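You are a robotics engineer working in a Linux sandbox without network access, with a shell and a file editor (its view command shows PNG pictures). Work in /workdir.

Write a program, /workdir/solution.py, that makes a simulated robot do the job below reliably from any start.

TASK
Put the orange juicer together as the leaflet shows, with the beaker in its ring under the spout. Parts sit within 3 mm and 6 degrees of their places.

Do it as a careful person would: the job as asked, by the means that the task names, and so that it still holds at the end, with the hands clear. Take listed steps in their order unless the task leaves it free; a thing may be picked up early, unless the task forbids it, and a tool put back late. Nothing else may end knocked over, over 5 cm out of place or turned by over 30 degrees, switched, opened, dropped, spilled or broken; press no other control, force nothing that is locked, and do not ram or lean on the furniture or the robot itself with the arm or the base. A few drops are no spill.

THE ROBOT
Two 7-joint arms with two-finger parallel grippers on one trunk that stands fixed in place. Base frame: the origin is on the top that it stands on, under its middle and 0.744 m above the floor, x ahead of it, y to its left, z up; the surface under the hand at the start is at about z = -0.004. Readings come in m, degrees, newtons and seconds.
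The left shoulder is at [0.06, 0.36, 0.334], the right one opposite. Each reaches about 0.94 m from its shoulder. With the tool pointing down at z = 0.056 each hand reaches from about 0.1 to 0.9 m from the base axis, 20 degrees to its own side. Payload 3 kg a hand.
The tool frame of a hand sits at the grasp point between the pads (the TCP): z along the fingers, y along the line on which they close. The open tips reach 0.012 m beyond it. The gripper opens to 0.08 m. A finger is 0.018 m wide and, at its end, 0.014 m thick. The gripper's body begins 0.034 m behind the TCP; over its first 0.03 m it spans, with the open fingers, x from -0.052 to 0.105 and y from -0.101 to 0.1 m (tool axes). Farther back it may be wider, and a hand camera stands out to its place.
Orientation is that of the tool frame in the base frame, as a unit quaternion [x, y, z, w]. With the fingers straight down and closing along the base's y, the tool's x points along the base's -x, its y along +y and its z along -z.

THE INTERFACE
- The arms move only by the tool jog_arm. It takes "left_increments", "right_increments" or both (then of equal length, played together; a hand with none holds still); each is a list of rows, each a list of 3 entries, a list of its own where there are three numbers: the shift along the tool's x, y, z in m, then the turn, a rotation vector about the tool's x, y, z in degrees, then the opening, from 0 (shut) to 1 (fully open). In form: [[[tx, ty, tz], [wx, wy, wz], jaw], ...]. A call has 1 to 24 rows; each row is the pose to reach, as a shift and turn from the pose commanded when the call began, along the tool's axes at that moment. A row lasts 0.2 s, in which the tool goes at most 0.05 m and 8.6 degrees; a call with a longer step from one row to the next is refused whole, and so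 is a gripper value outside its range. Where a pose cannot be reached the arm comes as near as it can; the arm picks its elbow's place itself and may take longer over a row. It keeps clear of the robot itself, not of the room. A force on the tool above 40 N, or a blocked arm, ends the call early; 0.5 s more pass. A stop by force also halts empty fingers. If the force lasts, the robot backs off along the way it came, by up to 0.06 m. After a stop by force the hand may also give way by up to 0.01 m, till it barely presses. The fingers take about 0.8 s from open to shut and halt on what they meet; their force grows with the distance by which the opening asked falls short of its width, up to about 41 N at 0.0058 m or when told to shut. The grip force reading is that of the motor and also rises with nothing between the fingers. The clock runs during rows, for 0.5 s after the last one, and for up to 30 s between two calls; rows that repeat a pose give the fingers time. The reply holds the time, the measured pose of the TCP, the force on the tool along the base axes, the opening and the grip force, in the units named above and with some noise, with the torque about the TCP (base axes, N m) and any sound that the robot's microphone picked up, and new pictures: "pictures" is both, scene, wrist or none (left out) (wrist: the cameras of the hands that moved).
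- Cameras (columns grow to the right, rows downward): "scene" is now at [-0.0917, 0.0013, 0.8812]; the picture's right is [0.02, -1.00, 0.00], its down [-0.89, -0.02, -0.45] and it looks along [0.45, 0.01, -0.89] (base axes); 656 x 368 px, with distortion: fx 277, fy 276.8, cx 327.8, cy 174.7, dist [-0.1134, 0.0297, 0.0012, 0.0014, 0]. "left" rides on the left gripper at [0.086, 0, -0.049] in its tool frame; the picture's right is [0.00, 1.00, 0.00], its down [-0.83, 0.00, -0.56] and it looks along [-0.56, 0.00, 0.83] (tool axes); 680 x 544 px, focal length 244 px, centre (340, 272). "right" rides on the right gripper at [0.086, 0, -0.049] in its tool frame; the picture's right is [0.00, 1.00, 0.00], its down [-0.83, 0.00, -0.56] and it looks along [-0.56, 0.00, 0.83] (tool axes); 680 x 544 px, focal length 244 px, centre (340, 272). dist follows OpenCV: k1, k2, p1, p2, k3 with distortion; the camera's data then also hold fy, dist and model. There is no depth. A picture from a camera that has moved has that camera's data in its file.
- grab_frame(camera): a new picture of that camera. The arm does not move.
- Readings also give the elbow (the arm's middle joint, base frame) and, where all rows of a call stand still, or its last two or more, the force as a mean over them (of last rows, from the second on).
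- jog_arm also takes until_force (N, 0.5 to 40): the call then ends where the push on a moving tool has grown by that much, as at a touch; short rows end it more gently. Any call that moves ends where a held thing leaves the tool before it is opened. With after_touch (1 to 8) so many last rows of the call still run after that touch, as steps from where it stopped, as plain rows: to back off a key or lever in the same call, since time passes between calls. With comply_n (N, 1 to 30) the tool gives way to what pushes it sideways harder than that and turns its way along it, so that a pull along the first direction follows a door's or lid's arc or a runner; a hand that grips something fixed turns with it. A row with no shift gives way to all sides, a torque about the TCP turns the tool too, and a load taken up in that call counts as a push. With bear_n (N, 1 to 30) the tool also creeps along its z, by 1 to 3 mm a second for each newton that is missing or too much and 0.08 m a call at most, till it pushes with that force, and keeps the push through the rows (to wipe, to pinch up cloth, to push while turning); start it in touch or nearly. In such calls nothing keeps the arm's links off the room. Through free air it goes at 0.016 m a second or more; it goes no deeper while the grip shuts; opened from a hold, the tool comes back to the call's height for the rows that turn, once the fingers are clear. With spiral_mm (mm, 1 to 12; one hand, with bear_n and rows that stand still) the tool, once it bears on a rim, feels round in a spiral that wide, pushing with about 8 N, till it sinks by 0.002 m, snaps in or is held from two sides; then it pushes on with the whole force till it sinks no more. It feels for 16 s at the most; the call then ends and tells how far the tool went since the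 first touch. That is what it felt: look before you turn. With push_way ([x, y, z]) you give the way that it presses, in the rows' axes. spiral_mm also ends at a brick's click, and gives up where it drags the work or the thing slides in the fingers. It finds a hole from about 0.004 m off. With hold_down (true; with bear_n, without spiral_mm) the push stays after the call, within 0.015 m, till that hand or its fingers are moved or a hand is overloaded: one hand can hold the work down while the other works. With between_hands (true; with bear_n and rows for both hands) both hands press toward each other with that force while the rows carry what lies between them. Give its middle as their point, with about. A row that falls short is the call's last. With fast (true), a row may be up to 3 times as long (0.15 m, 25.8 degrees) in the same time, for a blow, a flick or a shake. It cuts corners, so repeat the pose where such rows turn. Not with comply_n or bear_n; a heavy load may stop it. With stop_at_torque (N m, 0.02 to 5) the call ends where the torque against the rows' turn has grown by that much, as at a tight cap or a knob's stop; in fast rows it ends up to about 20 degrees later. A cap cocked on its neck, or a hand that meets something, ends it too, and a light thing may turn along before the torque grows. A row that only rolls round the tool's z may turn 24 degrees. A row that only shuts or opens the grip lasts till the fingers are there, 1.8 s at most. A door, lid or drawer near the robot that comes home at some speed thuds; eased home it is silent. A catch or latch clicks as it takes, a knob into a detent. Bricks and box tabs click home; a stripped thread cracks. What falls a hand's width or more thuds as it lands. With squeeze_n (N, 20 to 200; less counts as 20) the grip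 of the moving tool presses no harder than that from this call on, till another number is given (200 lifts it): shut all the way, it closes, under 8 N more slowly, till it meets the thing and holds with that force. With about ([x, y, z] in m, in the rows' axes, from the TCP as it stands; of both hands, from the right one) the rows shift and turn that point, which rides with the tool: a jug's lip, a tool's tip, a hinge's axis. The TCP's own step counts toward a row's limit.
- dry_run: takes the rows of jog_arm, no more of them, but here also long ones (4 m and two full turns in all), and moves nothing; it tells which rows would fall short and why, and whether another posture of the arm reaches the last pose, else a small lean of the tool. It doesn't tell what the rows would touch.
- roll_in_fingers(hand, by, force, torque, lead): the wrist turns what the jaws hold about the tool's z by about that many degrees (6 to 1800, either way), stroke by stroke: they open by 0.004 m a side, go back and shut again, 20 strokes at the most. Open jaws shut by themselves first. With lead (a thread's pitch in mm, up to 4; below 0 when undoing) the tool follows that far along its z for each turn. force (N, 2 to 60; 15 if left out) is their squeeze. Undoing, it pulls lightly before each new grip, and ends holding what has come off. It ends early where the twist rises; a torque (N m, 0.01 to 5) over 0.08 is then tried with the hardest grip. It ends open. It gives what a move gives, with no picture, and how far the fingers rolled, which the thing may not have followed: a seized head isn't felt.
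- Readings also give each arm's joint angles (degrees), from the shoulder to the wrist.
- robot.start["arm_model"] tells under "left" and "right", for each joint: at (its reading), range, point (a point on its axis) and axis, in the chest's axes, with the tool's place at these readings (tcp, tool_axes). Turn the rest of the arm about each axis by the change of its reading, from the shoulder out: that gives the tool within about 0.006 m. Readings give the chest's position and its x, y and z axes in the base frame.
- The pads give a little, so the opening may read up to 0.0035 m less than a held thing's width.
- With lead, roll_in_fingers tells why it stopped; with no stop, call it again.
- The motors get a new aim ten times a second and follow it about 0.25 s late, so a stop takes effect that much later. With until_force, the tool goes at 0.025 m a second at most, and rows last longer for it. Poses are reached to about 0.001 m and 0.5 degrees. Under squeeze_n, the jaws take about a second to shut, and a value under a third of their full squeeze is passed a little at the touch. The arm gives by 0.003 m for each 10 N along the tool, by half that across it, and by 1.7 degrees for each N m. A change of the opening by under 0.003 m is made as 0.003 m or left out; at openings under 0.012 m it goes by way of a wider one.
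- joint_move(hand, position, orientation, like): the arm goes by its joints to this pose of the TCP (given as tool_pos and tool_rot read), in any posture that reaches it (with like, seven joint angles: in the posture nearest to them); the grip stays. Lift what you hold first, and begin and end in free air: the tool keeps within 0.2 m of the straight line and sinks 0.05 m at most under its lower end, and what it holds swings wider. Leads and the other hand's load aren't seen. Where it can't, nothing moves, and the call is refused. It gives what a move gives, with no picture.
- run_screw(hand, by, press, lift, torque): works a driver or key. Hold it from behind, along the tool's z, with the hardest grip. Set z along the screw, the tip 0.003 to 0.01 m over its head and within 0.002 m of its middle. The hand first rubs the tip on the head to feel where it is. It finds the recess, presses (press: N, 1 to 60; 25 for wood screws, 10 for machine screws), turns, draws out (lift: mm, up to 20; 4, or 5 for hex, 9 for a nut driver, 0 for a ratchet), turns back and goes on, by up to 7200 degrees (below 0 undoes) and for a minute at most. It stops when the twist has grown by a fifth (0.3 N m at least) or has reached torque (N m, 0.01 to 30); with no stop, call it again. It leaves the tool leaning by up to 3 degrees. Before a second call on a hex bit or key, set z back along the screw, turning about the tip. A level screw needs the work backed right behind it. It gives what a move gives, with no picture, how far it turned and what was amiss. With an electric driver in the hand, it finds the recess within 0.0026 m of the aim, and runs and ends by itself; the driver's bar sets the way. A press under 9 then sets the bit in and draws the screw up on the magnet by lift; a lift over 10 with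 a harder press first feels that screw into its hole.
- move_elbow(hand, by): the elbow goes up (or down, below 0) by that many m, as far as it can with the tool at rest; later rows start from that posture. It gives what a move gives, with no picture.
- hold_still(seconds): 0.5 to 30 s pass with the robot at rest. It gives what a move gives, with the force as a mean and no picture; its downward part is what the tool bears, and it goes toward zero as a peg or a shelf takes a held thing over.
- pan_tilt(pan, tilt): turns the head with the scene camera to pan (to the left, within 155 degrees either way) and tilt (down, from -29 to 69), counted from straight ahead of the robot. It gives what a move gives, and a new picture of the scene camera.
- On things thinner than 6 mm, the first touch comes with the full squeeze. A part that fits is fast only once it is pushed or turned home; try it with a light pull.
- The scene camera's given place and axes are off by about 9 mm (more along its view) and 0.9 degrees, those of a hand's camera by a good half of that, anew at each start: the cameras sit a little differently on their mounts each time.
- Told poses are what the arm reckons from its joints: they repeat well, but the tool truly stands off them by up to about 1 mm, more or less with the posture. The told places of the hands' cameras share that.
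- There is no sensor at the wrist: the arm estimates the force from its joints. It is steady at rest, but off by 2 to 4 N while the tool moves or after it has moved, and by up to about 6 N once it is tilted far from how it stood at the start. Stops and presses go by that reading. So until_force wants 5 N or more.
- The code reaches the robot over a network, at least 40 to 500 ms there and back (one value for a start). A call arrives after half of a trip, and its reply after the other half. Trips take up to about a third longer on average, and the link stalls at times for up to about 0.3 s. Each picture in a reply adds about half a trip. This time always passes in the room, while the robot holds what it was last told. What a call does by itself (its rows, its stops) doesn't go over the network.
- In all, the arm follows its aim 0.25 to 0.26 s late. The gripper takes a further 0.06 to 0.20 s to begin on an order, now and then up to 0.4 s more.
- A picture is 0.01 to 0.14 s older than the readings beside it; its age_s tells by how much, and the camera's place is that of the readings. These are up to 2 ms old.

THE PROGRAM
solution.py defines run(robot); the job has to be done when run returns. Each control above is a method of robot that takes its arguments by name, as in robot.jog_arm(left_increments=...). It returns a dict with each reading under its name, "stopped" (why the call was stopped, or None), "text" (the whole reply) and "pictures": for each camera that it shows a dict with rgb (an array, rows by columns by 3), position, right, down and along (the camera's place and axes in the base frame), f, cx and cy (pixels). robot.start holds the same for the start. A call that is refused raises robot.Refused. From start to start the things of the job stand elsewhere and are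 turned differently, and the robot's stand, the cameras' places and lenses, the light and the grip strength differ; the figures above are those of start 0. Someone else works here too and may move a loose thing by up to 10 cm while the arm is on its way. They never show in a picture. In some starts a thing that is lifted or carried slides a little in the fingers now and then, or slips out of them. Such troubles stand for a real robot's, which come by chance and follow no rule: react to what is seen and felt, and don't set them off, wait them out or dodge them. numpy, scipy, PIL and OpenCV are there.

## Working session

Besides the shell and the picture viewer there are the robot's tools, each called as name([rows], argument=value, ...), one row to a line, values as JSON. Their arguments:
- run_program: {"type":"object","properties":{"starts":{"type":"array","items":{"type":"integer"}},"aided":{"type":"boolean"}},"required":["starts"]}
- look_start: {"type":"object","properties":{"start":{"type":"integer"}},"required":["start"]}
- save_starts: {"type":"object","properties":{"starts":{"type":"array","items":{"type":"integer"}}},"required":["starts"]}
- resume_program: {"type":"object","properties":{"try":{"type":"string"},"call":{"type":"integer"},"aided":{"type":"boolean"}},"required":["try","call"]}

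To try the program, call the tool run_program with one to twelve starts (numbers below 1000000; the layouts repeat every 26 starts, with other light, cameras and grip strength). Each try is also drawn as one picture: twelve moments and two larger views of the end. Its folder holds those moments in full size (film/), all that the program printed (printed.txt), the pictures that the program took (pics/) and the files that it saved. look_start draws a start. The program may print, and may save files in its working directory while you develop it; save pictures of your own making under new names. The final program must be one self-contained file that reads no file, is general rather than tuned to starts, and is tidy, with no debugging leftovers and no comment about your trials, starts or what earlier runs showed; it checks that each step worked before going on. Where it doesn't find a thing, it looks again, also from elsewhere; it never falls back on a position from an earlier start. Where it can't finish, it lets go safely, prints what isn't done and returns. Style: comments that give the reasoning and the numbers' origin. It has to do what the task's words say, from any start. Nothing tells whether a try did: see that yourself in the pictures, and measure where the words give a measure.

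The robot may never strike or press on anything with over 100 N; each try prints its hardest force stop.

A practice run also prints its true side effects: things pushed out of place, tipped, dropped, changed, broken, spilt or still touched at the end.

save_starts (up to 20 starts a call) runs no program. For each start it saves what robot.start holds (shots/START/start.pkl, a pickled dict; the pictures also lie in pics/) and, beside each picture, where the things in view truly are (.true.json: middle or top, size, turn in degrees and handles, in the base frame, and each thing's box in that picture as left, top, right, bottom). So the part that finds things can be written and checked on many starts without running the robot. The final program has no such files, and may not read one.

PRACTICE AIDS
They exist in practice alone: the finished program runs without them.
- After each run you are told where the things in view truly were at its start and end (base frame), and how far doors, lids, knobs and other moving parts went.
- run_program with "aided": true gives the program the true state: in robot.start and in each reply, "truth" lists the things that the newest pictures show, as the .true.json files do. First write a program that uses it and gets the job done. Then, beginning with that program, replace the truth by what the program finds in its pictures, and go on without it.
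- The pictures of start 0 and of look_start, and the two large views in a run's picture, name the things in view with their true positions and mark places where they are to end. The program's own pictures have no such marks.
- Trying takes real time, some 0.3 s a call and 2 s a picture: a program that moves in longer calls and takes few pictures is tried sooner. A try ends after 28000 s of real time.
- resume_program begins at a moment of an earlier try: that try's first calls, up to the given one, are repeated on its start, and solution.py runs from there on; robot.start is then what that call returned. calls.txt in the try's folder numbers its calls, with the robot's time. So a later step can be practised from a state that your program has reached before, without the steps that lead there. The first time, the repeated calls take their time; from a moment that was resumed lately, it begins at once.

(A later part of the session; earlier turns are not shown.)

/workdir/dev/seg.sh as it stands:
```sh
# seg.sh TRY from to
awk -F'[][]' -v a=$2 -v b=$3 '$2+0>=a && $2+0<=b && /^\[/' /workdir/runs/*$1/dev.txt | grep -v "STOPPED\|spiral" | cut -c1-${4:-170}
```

```bash
cd /workdir/runs; cat > ../dev/rs.sh <<'E'
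for d in /workdir/runs/$1*; do echo "== ${d##*/}"; grep -h "HUNT\|RESCUE\|>>> Try\|>>> The.*stays\|CANNOT\|Trace" $d/dev.txt | sed 's/>>> Trying again: the/!/; s/ out of the fingers//; s/ level True//; s/level False/LEANS/; s/ score//; s/ share//; s/\.[0-9]*\]/]/g; s/  */ /g; s/ cone//; s/pitch //; s/\.00//g' | cut -c1-${2:-120} | uniq -f1; done
E
sh ../dev/rs.sh 028
```

```text
== 028_start104
[56] ! beaker slipped.
[70] HUNT beaker 4 0.40 0.27 [ 501.8 -162.4 22] cerr [ 0. -0.1 -0] tilt 88/88
[70] RESCUE right 30 -56 skew 0 at [-6. -0. 64] w 57.69 end 2
[107] HUNT beaker 4 0.59 0.51 [ 361.9 -150.1 -3] err [-0.1 -0.1 0]
[168] ! spindle slipped.
[186] HUNT spindle 4 0.64 0.32 [465. 342.9 2] cerr [0.1 0.9 0] tilt 90/90
[199] HUNT spindle 4 0.61 0.33 [467.3 342.1 7] cerr [ 2.5 -0.1 4] tilt 91/90 LEANS
[199] RESCUE left 10 -27 skew 89 at [-5.9 2.8 34] w 70.12 end 90.62
[213] ! jaws shut to 000 m on the spindle.
[227] HUNT spindle 4 0.65 0.35 [441.3 313.1 2] cerr [-0.8 0.1 0] tilt 90/90
[227] RESCUE left 40 -50 skew 0 at [-9.5 -0. 59] w 13.86 end 0
[269] HUNT spindle 4 0.52 0.91 [ 340.4 -150.2 -3] err [ 0.4 -0.2 0] yaw 0.0
[411] ! lemon slipped.
[430] HUNT lemon 4 0.71 0.49 [200.3 318.9 22. ] cerr [-0. -0.2 -0] tilt 113/113
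[430] RESCUE right -30 -30 skew 41 at [ 1.3 3.5 12] w 51.34 end 113
[450] ! lemon slipped.
[469] HUNT lemon 4 0.76 0.53 [221.8 279.6 22. ] cerr [ 0.4 0.5 -0] tilt 113/113
[469] RESCUE right -10 -10 skew 14 at [-5. -4.9 12. ] w 48.87 end 113
[512] HUNT lemon 4 0.72 0.55 [ 583.7 -127.9 22. ] cerr [ 1. 0.1 -0] tilt 113/113
[512] RESCUE right -20 59 skew 0 at [ 0. 0. 15] w 41.78 end 34
[549] HUNT lemon 4 0.83 0.72 [ 278.7 -165.6 -3] err [0.7 0.4 0]
[574] ! lemon slipped.
[592] HUNT lemon 4 0.80 0.72 [ 226. -119.4 -3] err [-0. 0.6 0]
[674] ! orange slipped.
[693] HUNT orange 4 0.83 0.51 [153.2 93. 31] cerr [-0.5 0.3 -0] tilt 119/119
[693] RESCUE left -30 62 skew 13 at [-4.9 -2.8 16] w 58.44 end 30.55
[712] ! orange slipped.
[730] HUNT orange 4 0.85 0.58 [ 359.9 -134.9 31] cerr [ 0.4 0.2 -0] tilt 119/119
[730] RESCUE right -30 62 skew 0 at [ 0. 0. 19] w 57.47 end 27
[768] HUNT orange 4 0.86 0.54 [ 277.6 -186.4 -3] err [0.6 0.6 0]
[792] ! orange slipped.
[810] HUNT orange 4 0.86 0.52 [ 380. -224. -3] err [ 0. -0. 0]
[831] ! orange slipped.
[849] HUNT orange 4 0.87 0.56 [ 384.9 -215.4 -3] err [-0.1 -0.4 0]
== 028_start106
[56] ! beaker slipped.
[77] HUNT beaker 4 0.48 0.37 [147.9 75.3 18] cerr [0.8 1. 1] tilt 88/88
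[77] RESCUE right -10 -10 skew 0 at [-0. -0. 27] w 54.79 end 88
[122] HUNT beaker 4 0.47 0.31 [ 428.4 -305.5 18] cerr [1.1 1.5 1] tilt 88/88
[122] RESCUE right 30 -55 skew 0 at [ 0. 0. 63] w 58.10 end 3
[160] HUNT beaker 4 0.59 0.40 [ 389.4 -300.2 -8] err [0.4 0.8 0]
[222] ! spindle slipped.
[240] HUNT spindle 4 0.65 0.48 [509. 154.4 -2] cerr [0.2 0.9 0] tilt 90/90
[253] HUNT spindle 4 0.63 0.40 [509.7 154.1 -2] cerr [1.1 0.7 0] tilt 90/90
[253] RESCUE left 0 0 skew 45 at [-6.5 1.3 58] w 26.54 end 90
[268] ! jaws shut to 0.0129 m on the spindle.
[282] HUNT spindle 4 0.65 0.36 [538.5 184.8 -2] cerr [1.8 0.5 0] tilt 90/90
[282] RESCUE left 0 0 skew 15 at [-6.5 0.2 59] w 17.85 end 90
[321] HUNT spindle 4 0.63 0.42 [590.5 89.2 -2] cerr [0.2 0.8 0] tilt 90/90
[321] RESCUE right -30 60 skew 0 at [-9.4 -0. 35. ] w 13.86 end 0
[366] HUNT spindle 4 0.56 0.88 [ 381.5 -269.1 -8] err [0.5 0.9 0] yaw 1.1
[502] ! lemon slipped.
[516] HUNT lemon 4 0.70 0.63 [447.7 286. -8] err [0.7 1. 0]
[594] ! orange slipped.
[613] HUNT orange 4 0.82 0.50 [267.3 -47.3 27] cerr [0.9 1.1 0] tilt 119/119
[613] RESCUE right 0 0 skew 38 at [-3.9 2.8 14] w 61.62 end 119
[651] HUNT orange 4 0.84 0.54 [351.1 -58.8 27] cerr [1. 0.6 0] tilt 119/119
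[651] RESCUE left 50 -38 skew 13 at [-4.9 2.9 16. ] w 58.84 end 34.17
[699] HUNT orange 4 0.83 0.52 [ 315.8 -129.2 27] cerr [0.8 1.1 0] tilt 119/119
[699] RESCUE left 50 -38 skew 0 at [ 0. -0. 19] w 57.47 end 31
[746] HUNT orange 4 0.82 0.46 [ 297.9 -106.5 -8] err [0.9 0.5 0]
== 028_start89
[62] ! beaker slipped.
[85] HUNT beaker 4 0.43 0.28 [ 221.9 -318.7 19] cerr [0.2 0.6 0] tilt 88/88
[98] HUNT beaker 4 0.39 0.27 [ 222. -318.8 19] cerr [0.1 0.2 0] tilt 88/88
[98] RESCUE left -20 -20 skew 15 at [-6. -0.8 28] w 59.85 end 88
[139] HUNT beaker 4 0.46 0.28 [433.9 116.7 19] cerr [ 0.4 -1. 0] tilt 88/88
[139] RESCUE right 40 -48 skew 0 at [ 0. 0. 63] w 58.10 end 0
[180] HUNT beaker 4 0.64 0.46 [ 389.1 -272.1 -7. ] err [ 0.1 -0.1 -0. ]
[240] ! spindle slipped.
[260] HUNT spindle 4 0.68 0.44 [263.3 239.1 -1. ] cerr [ 0.7 -1.3 -0. ] tilt 90/90
[273] HUNT spindle 4 0.70 0.45 [263.4 238.9 -1. ] cerr [ 0.6 -1.3 -0. ] tilt 90/90
[273] RESCUE left 50 -40 skew 0 at [-9.1 0. 59] w 13.86 end 0
[310] HUNT spindle 4 0.48 0.82 [400.1 148.9 -7. ] err [ 0.1 -0.1 -0. ] yaw -0.0
[436] ! lemon slipped.
[450] HUNT lemon 4 0.56 0.44 [314.1 74.1 18] cerr [ 0.6 -0.2 0] tilt 113/113
[450] RESCUE left 0 0 skew 0 at [ 0. -0. 15] w 41.78 end 113
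[487] HUNT lemon 4 0.62 0.39 [376.7 123.8 18] cerr [ 1.9 -0.4 1] tilt 109/113 LEANS
[487] RESCUE left 50 -34 skew 0 at [-0. 0. 15] w 41.77 end 25.39
[524] HUNT lemon 4 0.79 0.69 [342.5 159.1 -7. ] err [ 0.5 -0.9 -0. ]
[602] ! orange slipped.
[616] HUNT orange 4 0.78 0.47 [668.1 32.7 28] cerr [ 0.6 -0.5 -0] tilt 119/119
[630] HUNT orange 4 0.75 0.50 [668.4 32.9 28] cerr [ 0.9 -0.5 -0] tilt 119/119
[630] >>> Trying again: no hand reaches both the part and its seat.
[644] HUNT orange 4 0.76 0.50 [668.5 32.9 28] cerr [ 1. -0.5 -0] tilt 119/119
[644] >>> Trying again: no hand reaches both the part and its seat.
[658] HUNT orange 4 0.77 0.51 [668.3 32.8 28] cerr [ 0.8 -0.6 -0] tilt 119/119
[658] >>> Trying again: no hand reaches both the part and its seat.
[672] HUNT orange 4 0.76 0.49 [668.4 32.8 28] cerr [ 1. -0.4 -0] tilt 119/119
[672] >>> Trying again: no hand reaches both the part and its seat.
[686] HUNT orange 4 0.75 0.49 [668.3 32.7 28] cerr [ 0.9 -0.5 -0] tilt 119/119
[686] >>> Trying again: no hand reaches both the part and its seat.
[700] HUNT orange 4 0.76 0.50 [668.2 32.8 28] cerr [ 0.7 -0.5 -0] tilt 119/119
[700] >>> Trying again: no hand reaches both the part and its seat.
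[714] HUNT orange 4 0.76 0.51 [668.5 32.8 28] cerr [ 0.9 -0.6 -0] tilt 119/119
== 028_start90
[56] ! beaker slipped.
[70] HUNT beaker 4 0.54 0.36 [ 535.7 -107.4 25] cerr [0. 0.1 0. ] tilt 88/88
[70] RESCUE right -10 -10 skew 15 at [-6. -0.8 28] w 59.85 end 88
[109] HUNT beaker 4 0.52 0.35 [ 215. -165.6 25] cerr [-0.3 0.1 1. ] tilt 88/88
[109] RESCUE left 0 0 skew 0 at [-0. 0. 27] w 54.79 end 88
[157] HUNT beaker 4 0.49 0.34 [ 214.8 -138.5 25] cerr [ 0.3 -0.5 0. ] tilt 88/88
[157] RESCUE left 30 -55 skew 0 at [ 0. -0. 63] w 58.10 end 3
[204] HUNT beaker 4 0.62 0.42 [ 176.2 -150.1 -0] err [ 0.2 -0.1 0]
[266] ! spindle slipped.
[287] HUNT spindle 4 0.67 0.43 [111.7 -84.8 5] cerr [0.3 0.1 0] tilt 90/90
[307] HUNT spindle 4 0.57 0.33 [111.5 -85.1 5] cerr [-0.1 -0.3 0] tilt 90/90
[307] RESCUE left -30 -29 skew 0 at [-9.4 -0. 25] w 13.86 end 91
[356] HUNT spindle 4 0.59 0.30 [ 183.7 -118.4 4] cerr [-0.3 1.4 -0] tilt 90/90 LEANS
[356] RESCUE left -20 70 skew 0 at [-5.8 5.7 59] w 13.32 end 0.03
[382] ! left hand can't get to the spindle.
[403] HUNT spindle 4 0.59 0.31 [ 184.1 -118.3 7. ] cerr [0.1 1.7 1] tilt 90/90 LEANS
[403] RESCUE right -30 60 skew 0 at [-6.3 5.8 35. ] w 13.22 end 0.05
[404] ! right hand can't get to the spindle.
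[417] HUNT spindle 4 0.61 0.33 [ 184.3 -119.8 5] cerr [0.3 0.2 0] tilt 90/90
[417] RESCUE right -20 70 skew 0 at [-8.9 -0. 59] w 13.86 end 0
[438] ! spindle slipped.
[453] HUNT spindle 4 0.69 0.38 [147.2 -48. 5] cerr [ 0.5 -1.2 0] tilt 90/90
[453] RESCUE right 20 20 skew 75 at [-8.9 -0. 35. ] w 70.52 end 90
[495] HUNT spindle 4 0.66 0.31 [261. 87.3 5] cerr [-0.5 0.4 0] tilt 90/90
[495] RESCUE right 40 -50 skew 0 at [-9.5 -0. 59] w 13.86 end 0
[537] HUNT spindle 4 0.44 0.60 [ 189.3 -149.7 -0] err [-0.7 -0.7 0] yaw 0.1
[670] ! lemon slipped.
[691] HUNT lemon 4 0.81 0.65 [132.8 187.9 -0] err [-0.2 0.9 0]
[762] ! orange slipped.
[776] HUNT orange 4 0.86 0.58 [ 288.8 -157.3 34] cerr [-1. 0.3 0. ] tilt 119/119
[789] HUNT orange 4 0.85 0.57 [ 288.9 -157.4 34] cerr [-0.9 0.1 0. ] tilt 119/119
[789] RESCUE right -20 -20 skew 38 at [-3.9 2.8 14] w 61.62 end 119
[806] ! orange slipped.
[822] HUNT orange 4 0.84 0.56 [ 291.7 -136.3 34] cerr [-0.8 0.1 0. ] tilt 119/119
[822] RESCUE left -30 -30 skew 38 at [-3.9 2.8 14] w 61.62 end 119
[866] HUNT orange 4 0.88 0.54 [381.8 238.6 34] cerr [-0.4 -0.3 0. ] tilt 119/118
[866] RESCUE right -30 62 skew 0 at [-0. -0. 19] w 57.47 end 27
[908] HUNT orange 4 0.85 0.48 [ 273.1 -238.3 -0] err [ 0.1 -0.3 0]
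[965] ! cover slipped.
[979] HUNT cover 4 0.68 0.50 [ 565.8 -289.9 -0] err [-0.2 0.1 0]
```

```bash
cd /workdir/dev; sh seg.sh 028_start90 356 404 200 | cut -c1-220 | awk 'NR<=8 || NR>20' | head -30; ls ../runs/028_start89/pics | tail -8 | tr '\n' ' '
```

```text
[356]    follow base 4 True [0.75] moved 0.5 err [-0.1 -0.6  0. ] yaw -0.1
[356] HUNT spindle 4 score 0.59 share 0.30 [ 183.7 -118.4    4.5] cerr [-0.3  1.4 -0.5] tilt 90/90 level False
[356] PLAN bowl 0.99 ('left', 0, True) cpu 1 t 831.80
[356] PLAN strainer 3.98 ('right', 0, True) cpu 2 t 831.80
[356] PLAN lemon cone 2.61 ('right', 0, True) cpu 0 t 831.80
[356] PLAN orange cone 2.08 ('right', 0, True) cpu 0 t 831.80
[356] PLAN cover 0.78 ('right', 0, True) cpu 0 t 831.80
[356] RESCUE left pitch -20 70 skew 0 at [-5.8  5.7 59.5] w 13.32 end 0.03
[382] >>> Trying again: the left hand can't get to the spindle.
[388]    travel left True 5 [-130.   -8.    0.  132.    0.   56.    0.]
[403]    follow base 4 True [0.76] moved 0.2 err [-0.1 -0.8  0. ] yaw -0.1
[403] HUNT spindle 4 score 0.59 share 0.31 [ 184.1 -118.3    7. ] cerr [0.1 1.7 1.9] tilt 90/90 level False
[403] PLAN bowl 0.99 ('left', 0, True) cpu 2 t 926.90
[403] PLAN strainer 3.97 ('right', 0, True) cpu 2 t 926.90
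[403] PLAN lemon cone 2.60 ('right', 0, True) cpu 0 t 926.90
[403] PLAN orange cone 2.08 ('right', 0, True) cpu 0 t 926.90
[403] PLAN cover 0.78 ('right', 0, True) cpu 0 t 926.90
[403] RESCUE right pitch -30 60 skew 0 at [-6.3  5.8 35. ] w 13.22 end 0.05
[403] PLAN spindle 11.00 ('right', 60, False) cpu 1 t 926.90
[404] >>> Trying again: the right hand can't get to the spindle.
756_left.json 756_left.png 759_left.json 759_left.png 763_left.json 763_left.png 766_left.json 766_left.png 
```

View /workdir/runs/028_start89/film.png

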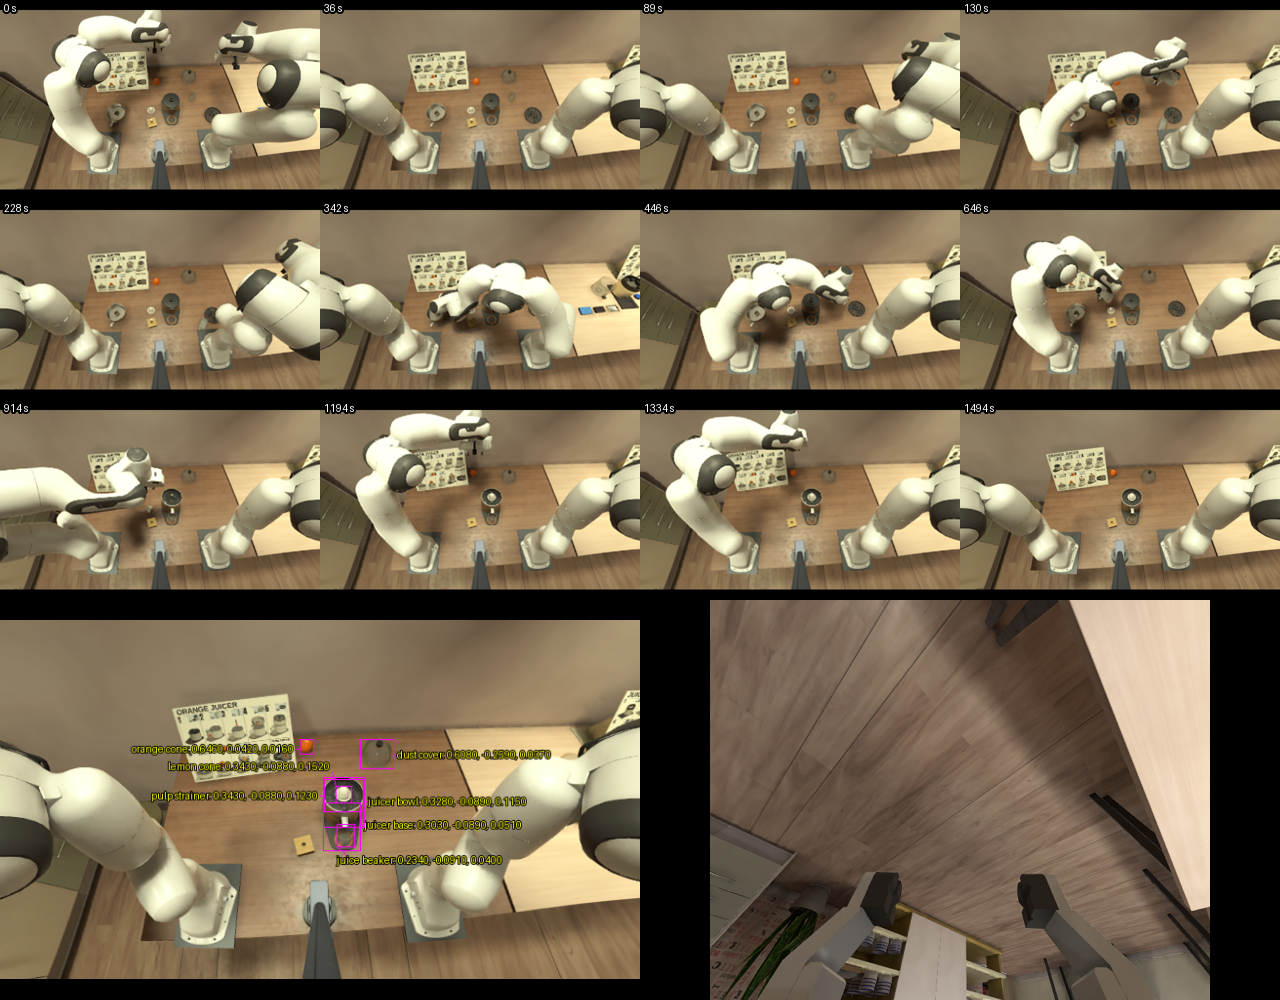

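```bash
cd /workdir/dev && wc -l src/* && cat build.sh && cat ed.py && cat src/00_head.py src/10_geometry.py
```

```text
     1 src/00_head.py
   111 src/10_geometry.py
   109 src/20_kinematics.py
   252 src/30_collision.py
    98 src/40_arm.py
   148 src/50_shapes.py
    41 src/55_parts.py
   249 src/60_vision.py
   361 src/65_world.py
   104 src/68_plans.py
   139 src/70_mover.py
   179 src/75_fitter.py
   213 src/80_job.py
  2005 total
cd /workdir/dev
if [ "$1" = final ]; then cat src/*.py > ../solution.py; else cat src/*.py tail.py $1 > ../solution.py; fi
python3 -m pyflakes ../solution.py 2>/dev/null; python3 -c "import ast;ast.parse(open('/workdir/solution.py').read())"
def sub(f,a,b,n=1):
    f='/workdir/dev/'+f; s=open(f).read(); assert s.count(a)>=1,(f,a); assert n==0 or s.count(a)==1,('many',f,a); open(f,'w').write(s.replace(a,b))
def between(f,a,b,new):
    f='/workdir/dev/'+f; s=open(f).read(); i=s.index(a); j=s.index(b,i+1) if b else len(s); open(f,'w').write(s[:i]+new+s[j:])
G,K,C,A,S,V,W,PL,M,F,J=['src/'+x for x in ('10_geometry.py','20_kinematics.py','30_collision.py','40_arm.py','50_shapes.py','60_vision.py','65_world.py','68_plans.py','70_mover.py','75_fitter.py','80_job.py')]
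"""Put the orange juicer together as its leaflet shows."""
from contextlib import suppress
from copy import copy
from dataclasses import dataclass, field, replace
from itertools import product

import cv2
import numpy as np
from scipy.spatial import ConvexHull
from scipy.spatial.transform import Rotation


class Trouble(Exception):
    """A step did not work; the message says what was seen or felt."""


class Slip(Trouble):
    """A part has left the hand."""


class Stuck(Exception):
    """The job can't go on, and trying again would not help."""


# ---------------------------------------------------------------------------
# Poses: 4 x 4 matrices, lengths in metres, angles in degrees
# ---------------------------------------------------------------------------
X, Y, Z = 0, 1, 2
UP = np.array([0.0, 0.0, 1.0])
FINGERS_DOWN = np.diag([-1.0, 1.0, -1.0])


def rot(axis, degrees):
    """Rotation matrices about a coordinate axis, for one angle or an array."""
    angle = np.radians(np.asarray(degrees, float))
    i, j = (axis + 1) % 3, (axis + 2) % 3
    matrix = np.zeros(angle.shape + (3, 3))
    matrix[..., axis, axis] = 1
    matrix[..., i, i] = matrix[..., j, j] = np.cos(angle)
    matrix[..., j, i] = np.sin(angle)
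    matrix[..., i, j] = -np.sin(angle)
    return matrix


def pose(position=(0, 0, 0), axes=np.eye(3)):
    matrix = np.eye(4)
    matrix[:3, :3], matrix[:3, 3] = axes, position
    return matrix


def upright(x, y, z, yaw=0.0):
    return pose((x, y, z), rot(Z, yaw))


def shifted(frame, step):
    """The frame moved by a step given in base axes."""
    return pose(frame[:3, 3] + step, frame[:3, :3])


def raised(frame, height):
    return shifted(frame, height * UP)


def turned(frame, yaw):
    """The frame turned about the vertical through its origin."""
    return pose(frame[:3, 3], rot(Z, yaw) @ frame[:3, :3])


def inverse(frame):
    return pose(-frame[:3, 3] @ frame[:3, :3], frame[:3, :3].T)


def nudged(frame, twist):
    """The frame moved by a shift and a rotation vector (radians), both along its own axes."""
    return frame @ pose(twist[:3], Rotation.from_rotvec(twist[3:]).as_matrix())


def twist_between(a, b):
    move = inverse(a) @ b
    return np.concatenate([move[:3, 3], Rotation.from_matrix(move[:3, :3]).as_rotvec()])


def placed(frame, points):
    return np.asarray(points) @ frame[:3, :3].T + frame[:3, 3]


def yaw_of(frame):
    return np.degrees(np.arctan2(frame[1, 0] - frame[0, 1], frame[0, 0] + frame[1, 1]))


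def tilt_of(frame):
    return np.degrees(np.arccos(np.clip(frame[2, 2], -1, 1)))


def bearing_of(frame):
    """The direction toward which a frame is tilted."""
    return np.degrees(np.arctan2(frame[Y, Z], frame[X, Z]))


def wrapped(angle, period=360.0):
    return (angle + period / 2) % period - period / 2


def apart(a, b):
    """Distance between two frames as seen from above."""
    return np.linalg.norm(a[:2, 3] - b[:2, 3])


def unit(vectors):
    return vectors / (np.linalg.norm(vectors, axis=-1, keepdims=True) + 1e-12)
```

```bash
cd /workdir/dev && cat src/65_world.py
```

```text
# ---------------------------------------------------------------------------
# The juicer, and what is known of where its parts are
# ---------------------------------------------------------------------------
@dataclass(frozen=True)
class Part:
    name: str
    seat: np.ndarray  # its place in the base's frame
    entry: float  # the height over its seat at which the fit begins
    lift: float  # a height over its seat at which it clears all that is below
    grip: float  # the height over its foot at which the jaws take it
    opening: float
    width: float  # what the jaws read when they hold it
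    rocking: float = 15  # a tilt from which it surely rocks back onto its foot
    lying: tuple = ()  # the other tilts at which it rests on a table
    fallen: bool = False  # whether opening and width are those of a pinch on it as it lies

    @property
    def period(self):
        """The turn about its axis after which the same grip fits again; 0 if any turn will do."""
        return 360 if self.fallen else PERIODS.get(self.name, 0)


PARTS = {part.name: part for part in (  # in the leaflet's order; step 1 is the base itself
    Part("beaker", raised(RING, 0.0103), 0.006, 0.115, 0.070, 0.076, 0.057, 15, (88, 180)),
    Part("spindle", pose(0.100 * UP), 0.016, 0.055, 0.055, 0.04, 0.012, 2, (90,)),
    Part("bowl", pose(0.1003 * UP), 0.017, 0.095, 0.039, 0.03, 0.004),
    Part("strainer", pose(0.122 * UP), 0.048, 0.08, 0.018, 0.055, 0.031),
    Part("lemon cone", pose(0.138 * UP), 0.032, 0.06, 0.017, 0.06, 0.041, 35, (113,)),
    Part("orange cone", pose(0.141 * UP), 0.04, 0.07, 0.023, 0.075, 0.056, 35, (119,)),
    Part("cover", pose(0.137 * UP), 0.009, 0.085, 0.083, 0.05, 0.025))}
BASE = Part("base", np.eye(4), 0, 0.07, 0.1145, 0.05, 0.024)  # drawn along by its boss, should it stand in the way
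PERIODS = {"base": 360, "bowl": 360, "leaflet": 360, "holder": 90, "spindle": 60}  # the rest is round
IN_HOLDER = pose(0.005 * UP)  # where the spindle waits

# The room that each thing takes up: (y, half x, half y, border, bottom, top, wall) of upright prisms, in mm.
BULK = {
    "base": [(-40, 46, 86, 20, 0, 16), (0, 0, 0, 64, 0, 55), (0, 0, 0, 61, 0, 101), (0, 0, 0, 14, 0, 116),
             (-67, 16, 10, 0, 90, 113)],
    "beaker": [(0, 0, 0, 29, 0, 75)],
    "spindle": [(0, 0, 0, 7, 0, 70)],
    "holder": [(0, 30, 30, 0, 0, 24)],
    "bowl": [(0, 0, 0, 68, 0, 45, 3.5), (-83, 10, 16, 0, 0, 12), (0, 0, 0, 18, 0, 21)],
    "strainer": [(0, 0, 0, 63, 0, 11), (0, 0, 0, 16, 0, 16)],
    "lemon cone": [(0, 0, 0, 27, 0, 3), (0, 0, 0, 21, 0, 28), (0, 0, 0, 15, 0, 43)],
    "orange cone": [(0, 0, 0, 29, 0, 33), (0, 0, 0, 22, 0, 54)],
    "cover": [(0, 0, 0, 69, 0, 12), (0, 0, 0, 62, 0, 55), (0, 0, 0, 50, 0, 66), (0, 0, 0, 13, 0, 88)],
}
WALL_FOOT = lines(((0, -600, 0), (0, 600, 0)), step=15)
ON_TABLE = leeway(0.003, 1e-6, 1e-4, 2.5)  # a thing that stands can only slide and turn
LOOSE = leeway(0.002, 0.002, 3, 3)
FALLEN = 45  # a tilt beyond which a part has to be stood up before it can be fitted
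TABLE_TILES = [(x, y) for x in np.arange(0, 0.71, 0.1) for y in np.arange(-0.5, 0.61, 0.1)]  # the arms' reach


def tiles_round(frame, half):
    return grid(half, 0.1)[:, :2] + frame[:2, 3]


def bulk(name, frame):
    if name == "leaflet":  # the board, the table under it, and the leg that props it up
        return [prism(frame @ BOARD, 0.21, 0.003, 0, 0, 0.3), prism(frame, 0.21, 0.09, 0, 0, 0.015),
                prism(frame @ pose((0, 0.096, 0), rot(X, 9)), 0.21, 0.003, 0, 0, 0.268)]
    return [prism(frame @ pose((0, MM * y, 0)), *MM * np.array(sizes)) for y, *sizes in BULK[name]]


def balls_round(name, frame=np.eye(4)):
    """Small balls all over a thing's edges, about 0.02 m apart."""
    points = SHAPES[name].edges["point"]
    points = points[np.unique((points / 0.02).round(), axis=0, return_index=True)[1]]
    return np.c_[placed(frame, points), np.full(len(points), 0.005)]


def middle(name, frame=np.eye(4)):
    """A thing's frame, shifted along its axis to half its height."""
    return frame @ pose(SHAPES[name].edges["point"][:, Z].max() / 2 * UP)


def heights(name, frame):
    """The heights of a thing's lowest and highest point."""
    z = placed(frame, SHAPES[name].edges["point"])[:, Z]
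    return z.min(), z.max()


def attitudes(part):
    """The ways in which a part rests on a level top, in one list for each tilt.

    The slim spindle needs finer steps. Its ends are alike, and the one toward the robot counts as its top.
    """
    yaws = range(90, 270, 7) if part.name == "spindle" else range(0, 360, 15)
    return [[rot(Z, yaw) @ rot(Y, tilt) for yaw in (yaws if tilt % 180 else [0])] for tilt in (0,) + part.lying]


class World:
    SEEN = 0.3  # bare table and other things score up to about 0.25 in a scan, the thing itself 0.45 or more

    def __init__(self):
        self.bodies = {}
        self.installed = []
        self.table = -0.004
        self.wall = None

    def frame(self, name):
        return self.bodies[name].frame

    def seat(self, part):
        """Where a part belongs. The cover goes into the bowl, which has 2 mm of play on the base."""
        seat = self.frame("base") @ part.seat
        if part.name == "cover":
            seat[:2, 3] = self.frame("bowl")[:2, 3]
        return upright(*seat[:3, 3], yaw_of(seat))

    def group(self, name):
        """A thing with all that it carries."""
        if name == "base":
            return [name] + self.installed
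        if name == "holder" and {name, "spindle"} <= set(self.bodies) and np.linalg.norm(
                (inverse(self.frame(name) @ IN_HOLDER) @ self.frame("spindle"))[:3, 3]) < 0.006:
            return [name, "spindle"]
        return [name]

    def carrier(self, name):
        """The thing by which another is best found."""
        return "holder" if name in self.group("holder") else name

    def stacked_at(self, frame):
        """The parts that the fingers reach into or over at a place."""
        return [name for name in PARTS if name in self.bodies and apart(self.frame(name), frame) < 0.01]

    def others(self, names):
        return [body for name, body in self.bodies.items() if name not in names]

    def things(self, without=()):
        return [piece for name, body in self.bodies.items() if name not in without for piece in bulk(name, body.frame)]

    def wall_prism(self):
        return prism(self.wall @ pose((0.495, 0, 0)), 0.5, 2, 0, 0, 1.5)

    def room(self):
        """Table, wall and the sides of the work place. Until they are found, a safe guess of all that may stand there."""
        sides = [prism(upright(0, y, 0), 2, 0.5, 0, 0, 1.5) for y in (-1.5, 1.5)]
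        if self.wall is None:
            return sides + [prism(np.eye(4), 2, 2, 0, -0.1, 0.2), prism(upright(1.06, 0, 0), 0.5, 2, 0, 0, 1.5),
                            prism(upright(0.7, 0.3, 0), 0.2, 0.5, 0, 0, 0.28)]
        return sides + [prism(np.eye(4), 2, 2, 0, -0.1, self.table - 0.003),
                        self.wall_prism(),
                        prism(upright(0, -1.2, 0), 2, 0.53, 0, 0, 0.1)]  # what lies on the next table

    def room_round(self, name, frames):
        """How far a thing would be from all else, at each of some frames."""
        rest = self.things(self.group(name)) + TRUNK + [self.wall_prism()]
        return ball_clearance(rest, frames[:, :3, 3], frames[:, :3, :3], balls_round(name)).min(1)

    def shape(self, name):
        """The shape of a thing with all that it carries."""
        shape = SHAPES[name]
        for carried in self.group(name)[1:]:
            shape += SHAPES[carried].at(inverse(self.frame(name)) @ self.frame(carried))
        return shape

    def put(self, name, frame):
        for carried in self.group(name)[1:]:
            self.bodies[carried].frame = frame @ inverse(self.frame(name)) @ self.frame(carried)
        self.bodies[name] = Body(SHAPES[name], frame)

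    def on_table(self, name, frame):
        """The frame, let down till the thing touches the table."""
        return raised(frame, self.table - (heights(name, frame)[0] if tilt_of(frame) > 0.1 else frame[Z, 3]))

    def resting(self, name, frame):
        """The nearest frame in which a thing rests on the bare table."""
        tilt = min((0,) + PARTS.get(name, BASE).lying, key=lambda tilt: abs(tilt - tilt_of(frame)))
        axes = rot(Z, bearing_of(frame) if tilt else yaw_of(frame)) @ rot(Y, tilt)
        return self.on_table(name, pose(middle(name, frame)[:3, 3], axes) @ inverse(middle(name)))

    def is_level(self, name, frame):
        """Whether a thing rests on the bare table or where it belongs, and doesn't lean on another."""
        *lean, height = (frame - self.resting(name, frame))[Z]
        feet = np.array([0, IN_HOLDER[Z, 3], PARTS.get(name, BASE).seat[Z, 3]])
        return np.abs(lean).max() < 0.002 and np.abs(height - feet).min() < 0.0002

    def is_seated(self, part, frame):
        """Whether a frame is the part's seat, within the task's 3 mm and 6 degrees."""
        miss = inverse(self.seat(part)) @ frame
        return (np.linalg.norm(miss[:3, 3]) < 0.003 and tilt_of(miss) < 6
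                and (part.name != "bowl" or abs(yaw_of(miss)) < 6))

    def refine(self, name, views, frame):
        """(score, frame) of the best fit close to a frame."""
        shape, others = self.shape(name), self.others(self.group(name))
        turns = range(-30, 30, 5) if name == "spindle" else (-2, 0, 2) if name in PERIODS else (0,)
        frame = best_place(views, shape, [turned(frame, turn) for turn in turns], grid(0.004, 0.0008), others)
        sigmas = ON_TABLE if self.is_level(name, frame) else LOOSE
        frame = fit(views, shape, frame, others, pose(middle(name, frame)[:3, 3]), sigmas)[1]
        return score_at(views, shape, frame, others), frame

    def settle(self, name, views, frame):
        """(share, frame) of the best fit within about 0.015 m and 25 degrees of a part's frame."""
        centre = middle(name)
        shape, others, frame = SHAPES[name].at(inverse(centre)), self.others([name]), frame @ centre
        is_round = shape.edges["round"]
        for swing, reach, blur in ((12, 0.009, 2.5), (8, 0.0045, 2), (4, 0.003, 1.5)):
            frames = [frame @ pose(axes=rot(X, a) @ rot(Y, b)) for a, b, _ in grid(swing, swing)]
            frame = best_place(views, shape.only(is_round == is_round.any()), frames, cube(reach, reach / 3), others,
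                               blur=blur, doubt=15)
        if name in PERIODS:
            frames = [frame @ upright(0, 0, 0, turn) for turn in range(0, PERIODS[name], 4)]
            frame = best_place(views, shape.only(~is_round), frames, grid(0, 1), others)
        share, frame = fit(views, shape, frame, others, frame, LOOSE)
        return share, frame @ inverse(centre)

    def level(self, name, views, frame, known=False):
        """(share, frame) of the best fit at a frame's height and tilt.

        These are likelier than others, so the share gets a bonus, and more so at a known place. An upright
        spindle shows so little from above that any straight line would beat it without a large one.
        """
        share, frame = fit(views, SHAPES[name], frame, self.others([name]), pose(frame[:3, 3]), ON_TABLE)
        return share * (1.2 if not known else 3 if name == "spindle" else 1.5), frame

    def likely_places(self, name, views, tiles):
        """Rough frames in which a part may lie: on some tiles of the table, or on things where it was last seen."""
        centre, is_round = middle(name), SHAPES[name].edges["round"]
        shape = SHAPES[name].only(is_round == is_round.any()).at(inverse(centre))
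        solids = (TRUNK + self.things([name, "beaker", "cover"])
                  + [self.wall_prism(), prism(self.frame("leaflet"), 0.21, 0.1, 0.015, 0, 0.1)])
        options = dict(count=3, doubt=15, free=lambda places: gaps(solids, places).min(-1) > -0.003)
        bare = [view.without(self.others([name])) for view in views]
        plain = [view.without([self.bodies["leaflet"]]) for view in views]
        places = []
        for group in attitudes(PARTS[name]):
            height = middle(name, self.on_table(name, pose(axes=group[0])))[Z, 3]
            step = 0.004 if len(group) > 1 else 0.002
            frames = [pose((x, y, height), axes) for x, y in tiles for axes in group]
            places += best_places(bare, shape, frames, grid(0.048, step), blur=500 * step, **options)
            frames = [pose((*self.frame(name)[:2, 3], height + level), axes)
                      for level in (0.03, 0.09, 0.15) for axes in group]
            shifts = grid(0.072, step + 0.002, np.arange(-0.027, 0.03, step + 0.002))
            places += best_places(plain, shape, frames, shifts, blur=500 * step + 0.5, **options)
        return [frame @ inverse(centre) for _, frame in places]

    def hunt(self, part, views, tiles):
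        """Find a part that may lie anyhow; returns the score of its new frame."""
        name = part.name
        views = [view.unexplained(self.others([name])) for view in views]
        found = [self.settle(name, views, frame) for frame in self.likely_places(name, views, tiles)]
        for _, frame in list(found):
            rest = self.resting(name, frame)
            if np.linalg.norm((rest - frame)[:3, Z]) < 0.25 and abs((rest - frame)[Z, 3]) < 0.01:
                found.append(self.level(name, views, rest))
        homes = [self.seat(part)]
        if name == "spindle":
            homes += [self.frame("holder") @ IN_HOLDER, upright(*self.frame(name)[:2, 3], self.table)]
        found += [self.level(name, views, home, known=True) for home in homes]
        self.found = found
        self.put(name, best(found)[1])
        return score_at(views, SHAPES[name], self.frame(name), self.others([name]))

    def search(self, name, views, tiles, levels=(0.0,)):
        """(score, frame) of the best place for an upright thing on the free parts of some tiles of the table.

        Where a thing has a round body, that is found first, and then its yaw by the rest of it.
        """
        shape, group = self.shape(name), self.group(name)
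        others, is_round = self.others(group), shape.edges["round"]
        taken = self.things(group) + [(frame, (*size[:5], -0.025)) for frame, size in TRUNK]  # without its margin
        body, yaws = (shape.only(is_round), [0]) if is_round.any() else (shape, range(0, PERIODS[name], 23))
        radius = MM * max(max(row[1], row[3]) for row in BULK[name])
        places = best_places([view.without(others) for view in views], body,
                             [upright(x, y, self.table, yaw) for x, y in tiles for yaw in yaws],
                             grid(0.048, 0.004), blur=1.5 + (len(levels) > 1), count=3,
                             free=lambda places: gaps(taken, places + 0.008 * UP).min(-1) > radius - 0.01)
        found = []
        for _, frame in places:
            frame = best_place(views, body, [frame], grid(0.006, 0.0015, levels), others)
            if name in PERIODS:
                frames = [turned(frame, yaw) for yaw in range(0, PERIODS[name], 3)]
                frame = best_place(views, shape.only(~is_round), frames, grid(0, 1), others)
            found.append(self.refine(name, views, frame))
        return best(found)

    def follow(self, name, views):
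        """Find a thing where it was or, since someone may have moved it, nearby. False if it isn't seen."""
        score, frame = self.refine(name, views, self.frame(name))
        if score < 0.7 and tilt_of(frame) < 0.1:
            other_score, other_frame = self.search(name, views, tiles_round(frame, 0.1))
            if other_score > max(1.25 * score, self.SEEN + 0.1):
                score, frame = other_score, other_frame
        if score > self.SEEN:
            self.put(name, frame)
        return score > self.SEEN

    def in_plain_view(self, name, view):
        body = Body(self.shape(name), self.frame(name))
        local, _, weight = view.outline(body, self.others(self.group(name)) + view.foreground)
        return weight @ view.shows(view.pixels(local)) > 0.7 * view.outline(body)[2].sum()

    def follow_neighbours(self, name, views):
        """Keep track of the loose things round a thing, as far as the views show them."""
        for other in list(self.bodies):
            if (other not in self.installed + [self.carrier(name), "leaflet", "spindle"]
                    and apart(self.frame(other), self.frame(name)) < 0.25
                    and any(self.in_plain_view(other, view) for view in views)):
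                self.follow(other, views)

    def looks_seated(self, part, views):
        """Whether the views show a part in its seat, and not just close to it."""
        name, others = part.name, self.others([part.name])
        views = [view.unexplained(others) for view in views]
        frame = best([self.level(name, views, self.frame(name), known=True), self.settle(name, views, self.frame(name))])[1]
        return self.is_seated(part, frame) and score_at(views, SHAPES[name], frame, others) > self.SEEN / 2

    def find_surroundings(self, views):
        """The leaflet stands at the back and faces the robot; the wall meets the table behind everything."""
        leaflet = SHAPES["leaflet"]
        frames = [upright(x, y, self.table, yaw) for x in (0.5, 0.7) for y in np.arange(-0.5, 0.61, 0.2)
                  for yaw in range(-122, -57, 4)]
        rough = best_places(views, leaflet, frames, grid(0.1, 0.008), blur=2.5, count=12)
        score, frame = best(best_places(views, leaflet, [turned(frame, yaw) for yaw in range(-3, 4)],
                                        grid(0.012, 0.002), blur=1)[0] for _, frame in rough)
        if score < 0.5:
            raise Trouble("the leaflet is not to be seen")
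        self.put("leaflet", frame)
        frames = [upright(x, 0, self.table, yaw) for x in (0.55, 0.65, 0.75, 0.85) for yaw in np.arange(-27, 27.1, 0.75)]
        score, wall = best_places(views, WALL_FOOT, frames, np.outer(np.arange(-0.05, 0.05, 0.003), (1, 0, 0)),
                                  self.others(()), blur=2)[0]
        if score < self.SEEN:
            raise Trouble("the wall is not to be seen")
        return wall

    def calibrate(self, views, reaches):
        """Calibrate each hand's camera on all that has been found; the arms agree on the table's height."""
        levels = []
        for arm in dict.fromkeys(view.arm for view in views):
            bodies = [body for name, body in self.bodies.items() if name != "leaflet"]
            calibrate(arm, [view for view in views if view.arm is arm], bodies, reaches)
            levels.append(self.frame("base")[2, 3])
        self.table = np.mean(levels)
        for body in self.bodies.values():
            body.frame = raised(body.frame, self.table - levels[-1])

    def discover(self, views):
        """Find everything, large things first, so that their edges don't pass for small ones."""
        self.bodies = {}
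        for arm in dict.fromkeys(view.arm for view in views):
            arm.mount = mount_from_fingers([view for view in views if view.arm is arm])
        score, base = self.search("base", views, TABLE_TILES, levels=np.arange(-0.012, 0.013, 0.003))
        if score < self.SEEN:
            raise Trouble("the base is not to be seen")
        self.put("base", base)
        self.calibrate(views, (3, 3) + REACHES)
        wall = self.find_surroundings(views)
        for name in ("bowl", "strainer", "cover", "orange cone", "lemon cone", "holder", "beaker"):
            score, frame = self.search(name, views, TABLE_TILES)
            if score < self.SEEN:
                raise Trouble(f"the {name} is not to be seen")
            self.put(name, frame)
        self.calibrate(views, REACHES[2:])
        self.put("spindle", self.frame("holder") @ IN_HOLDER)
        self.wall = wall
```

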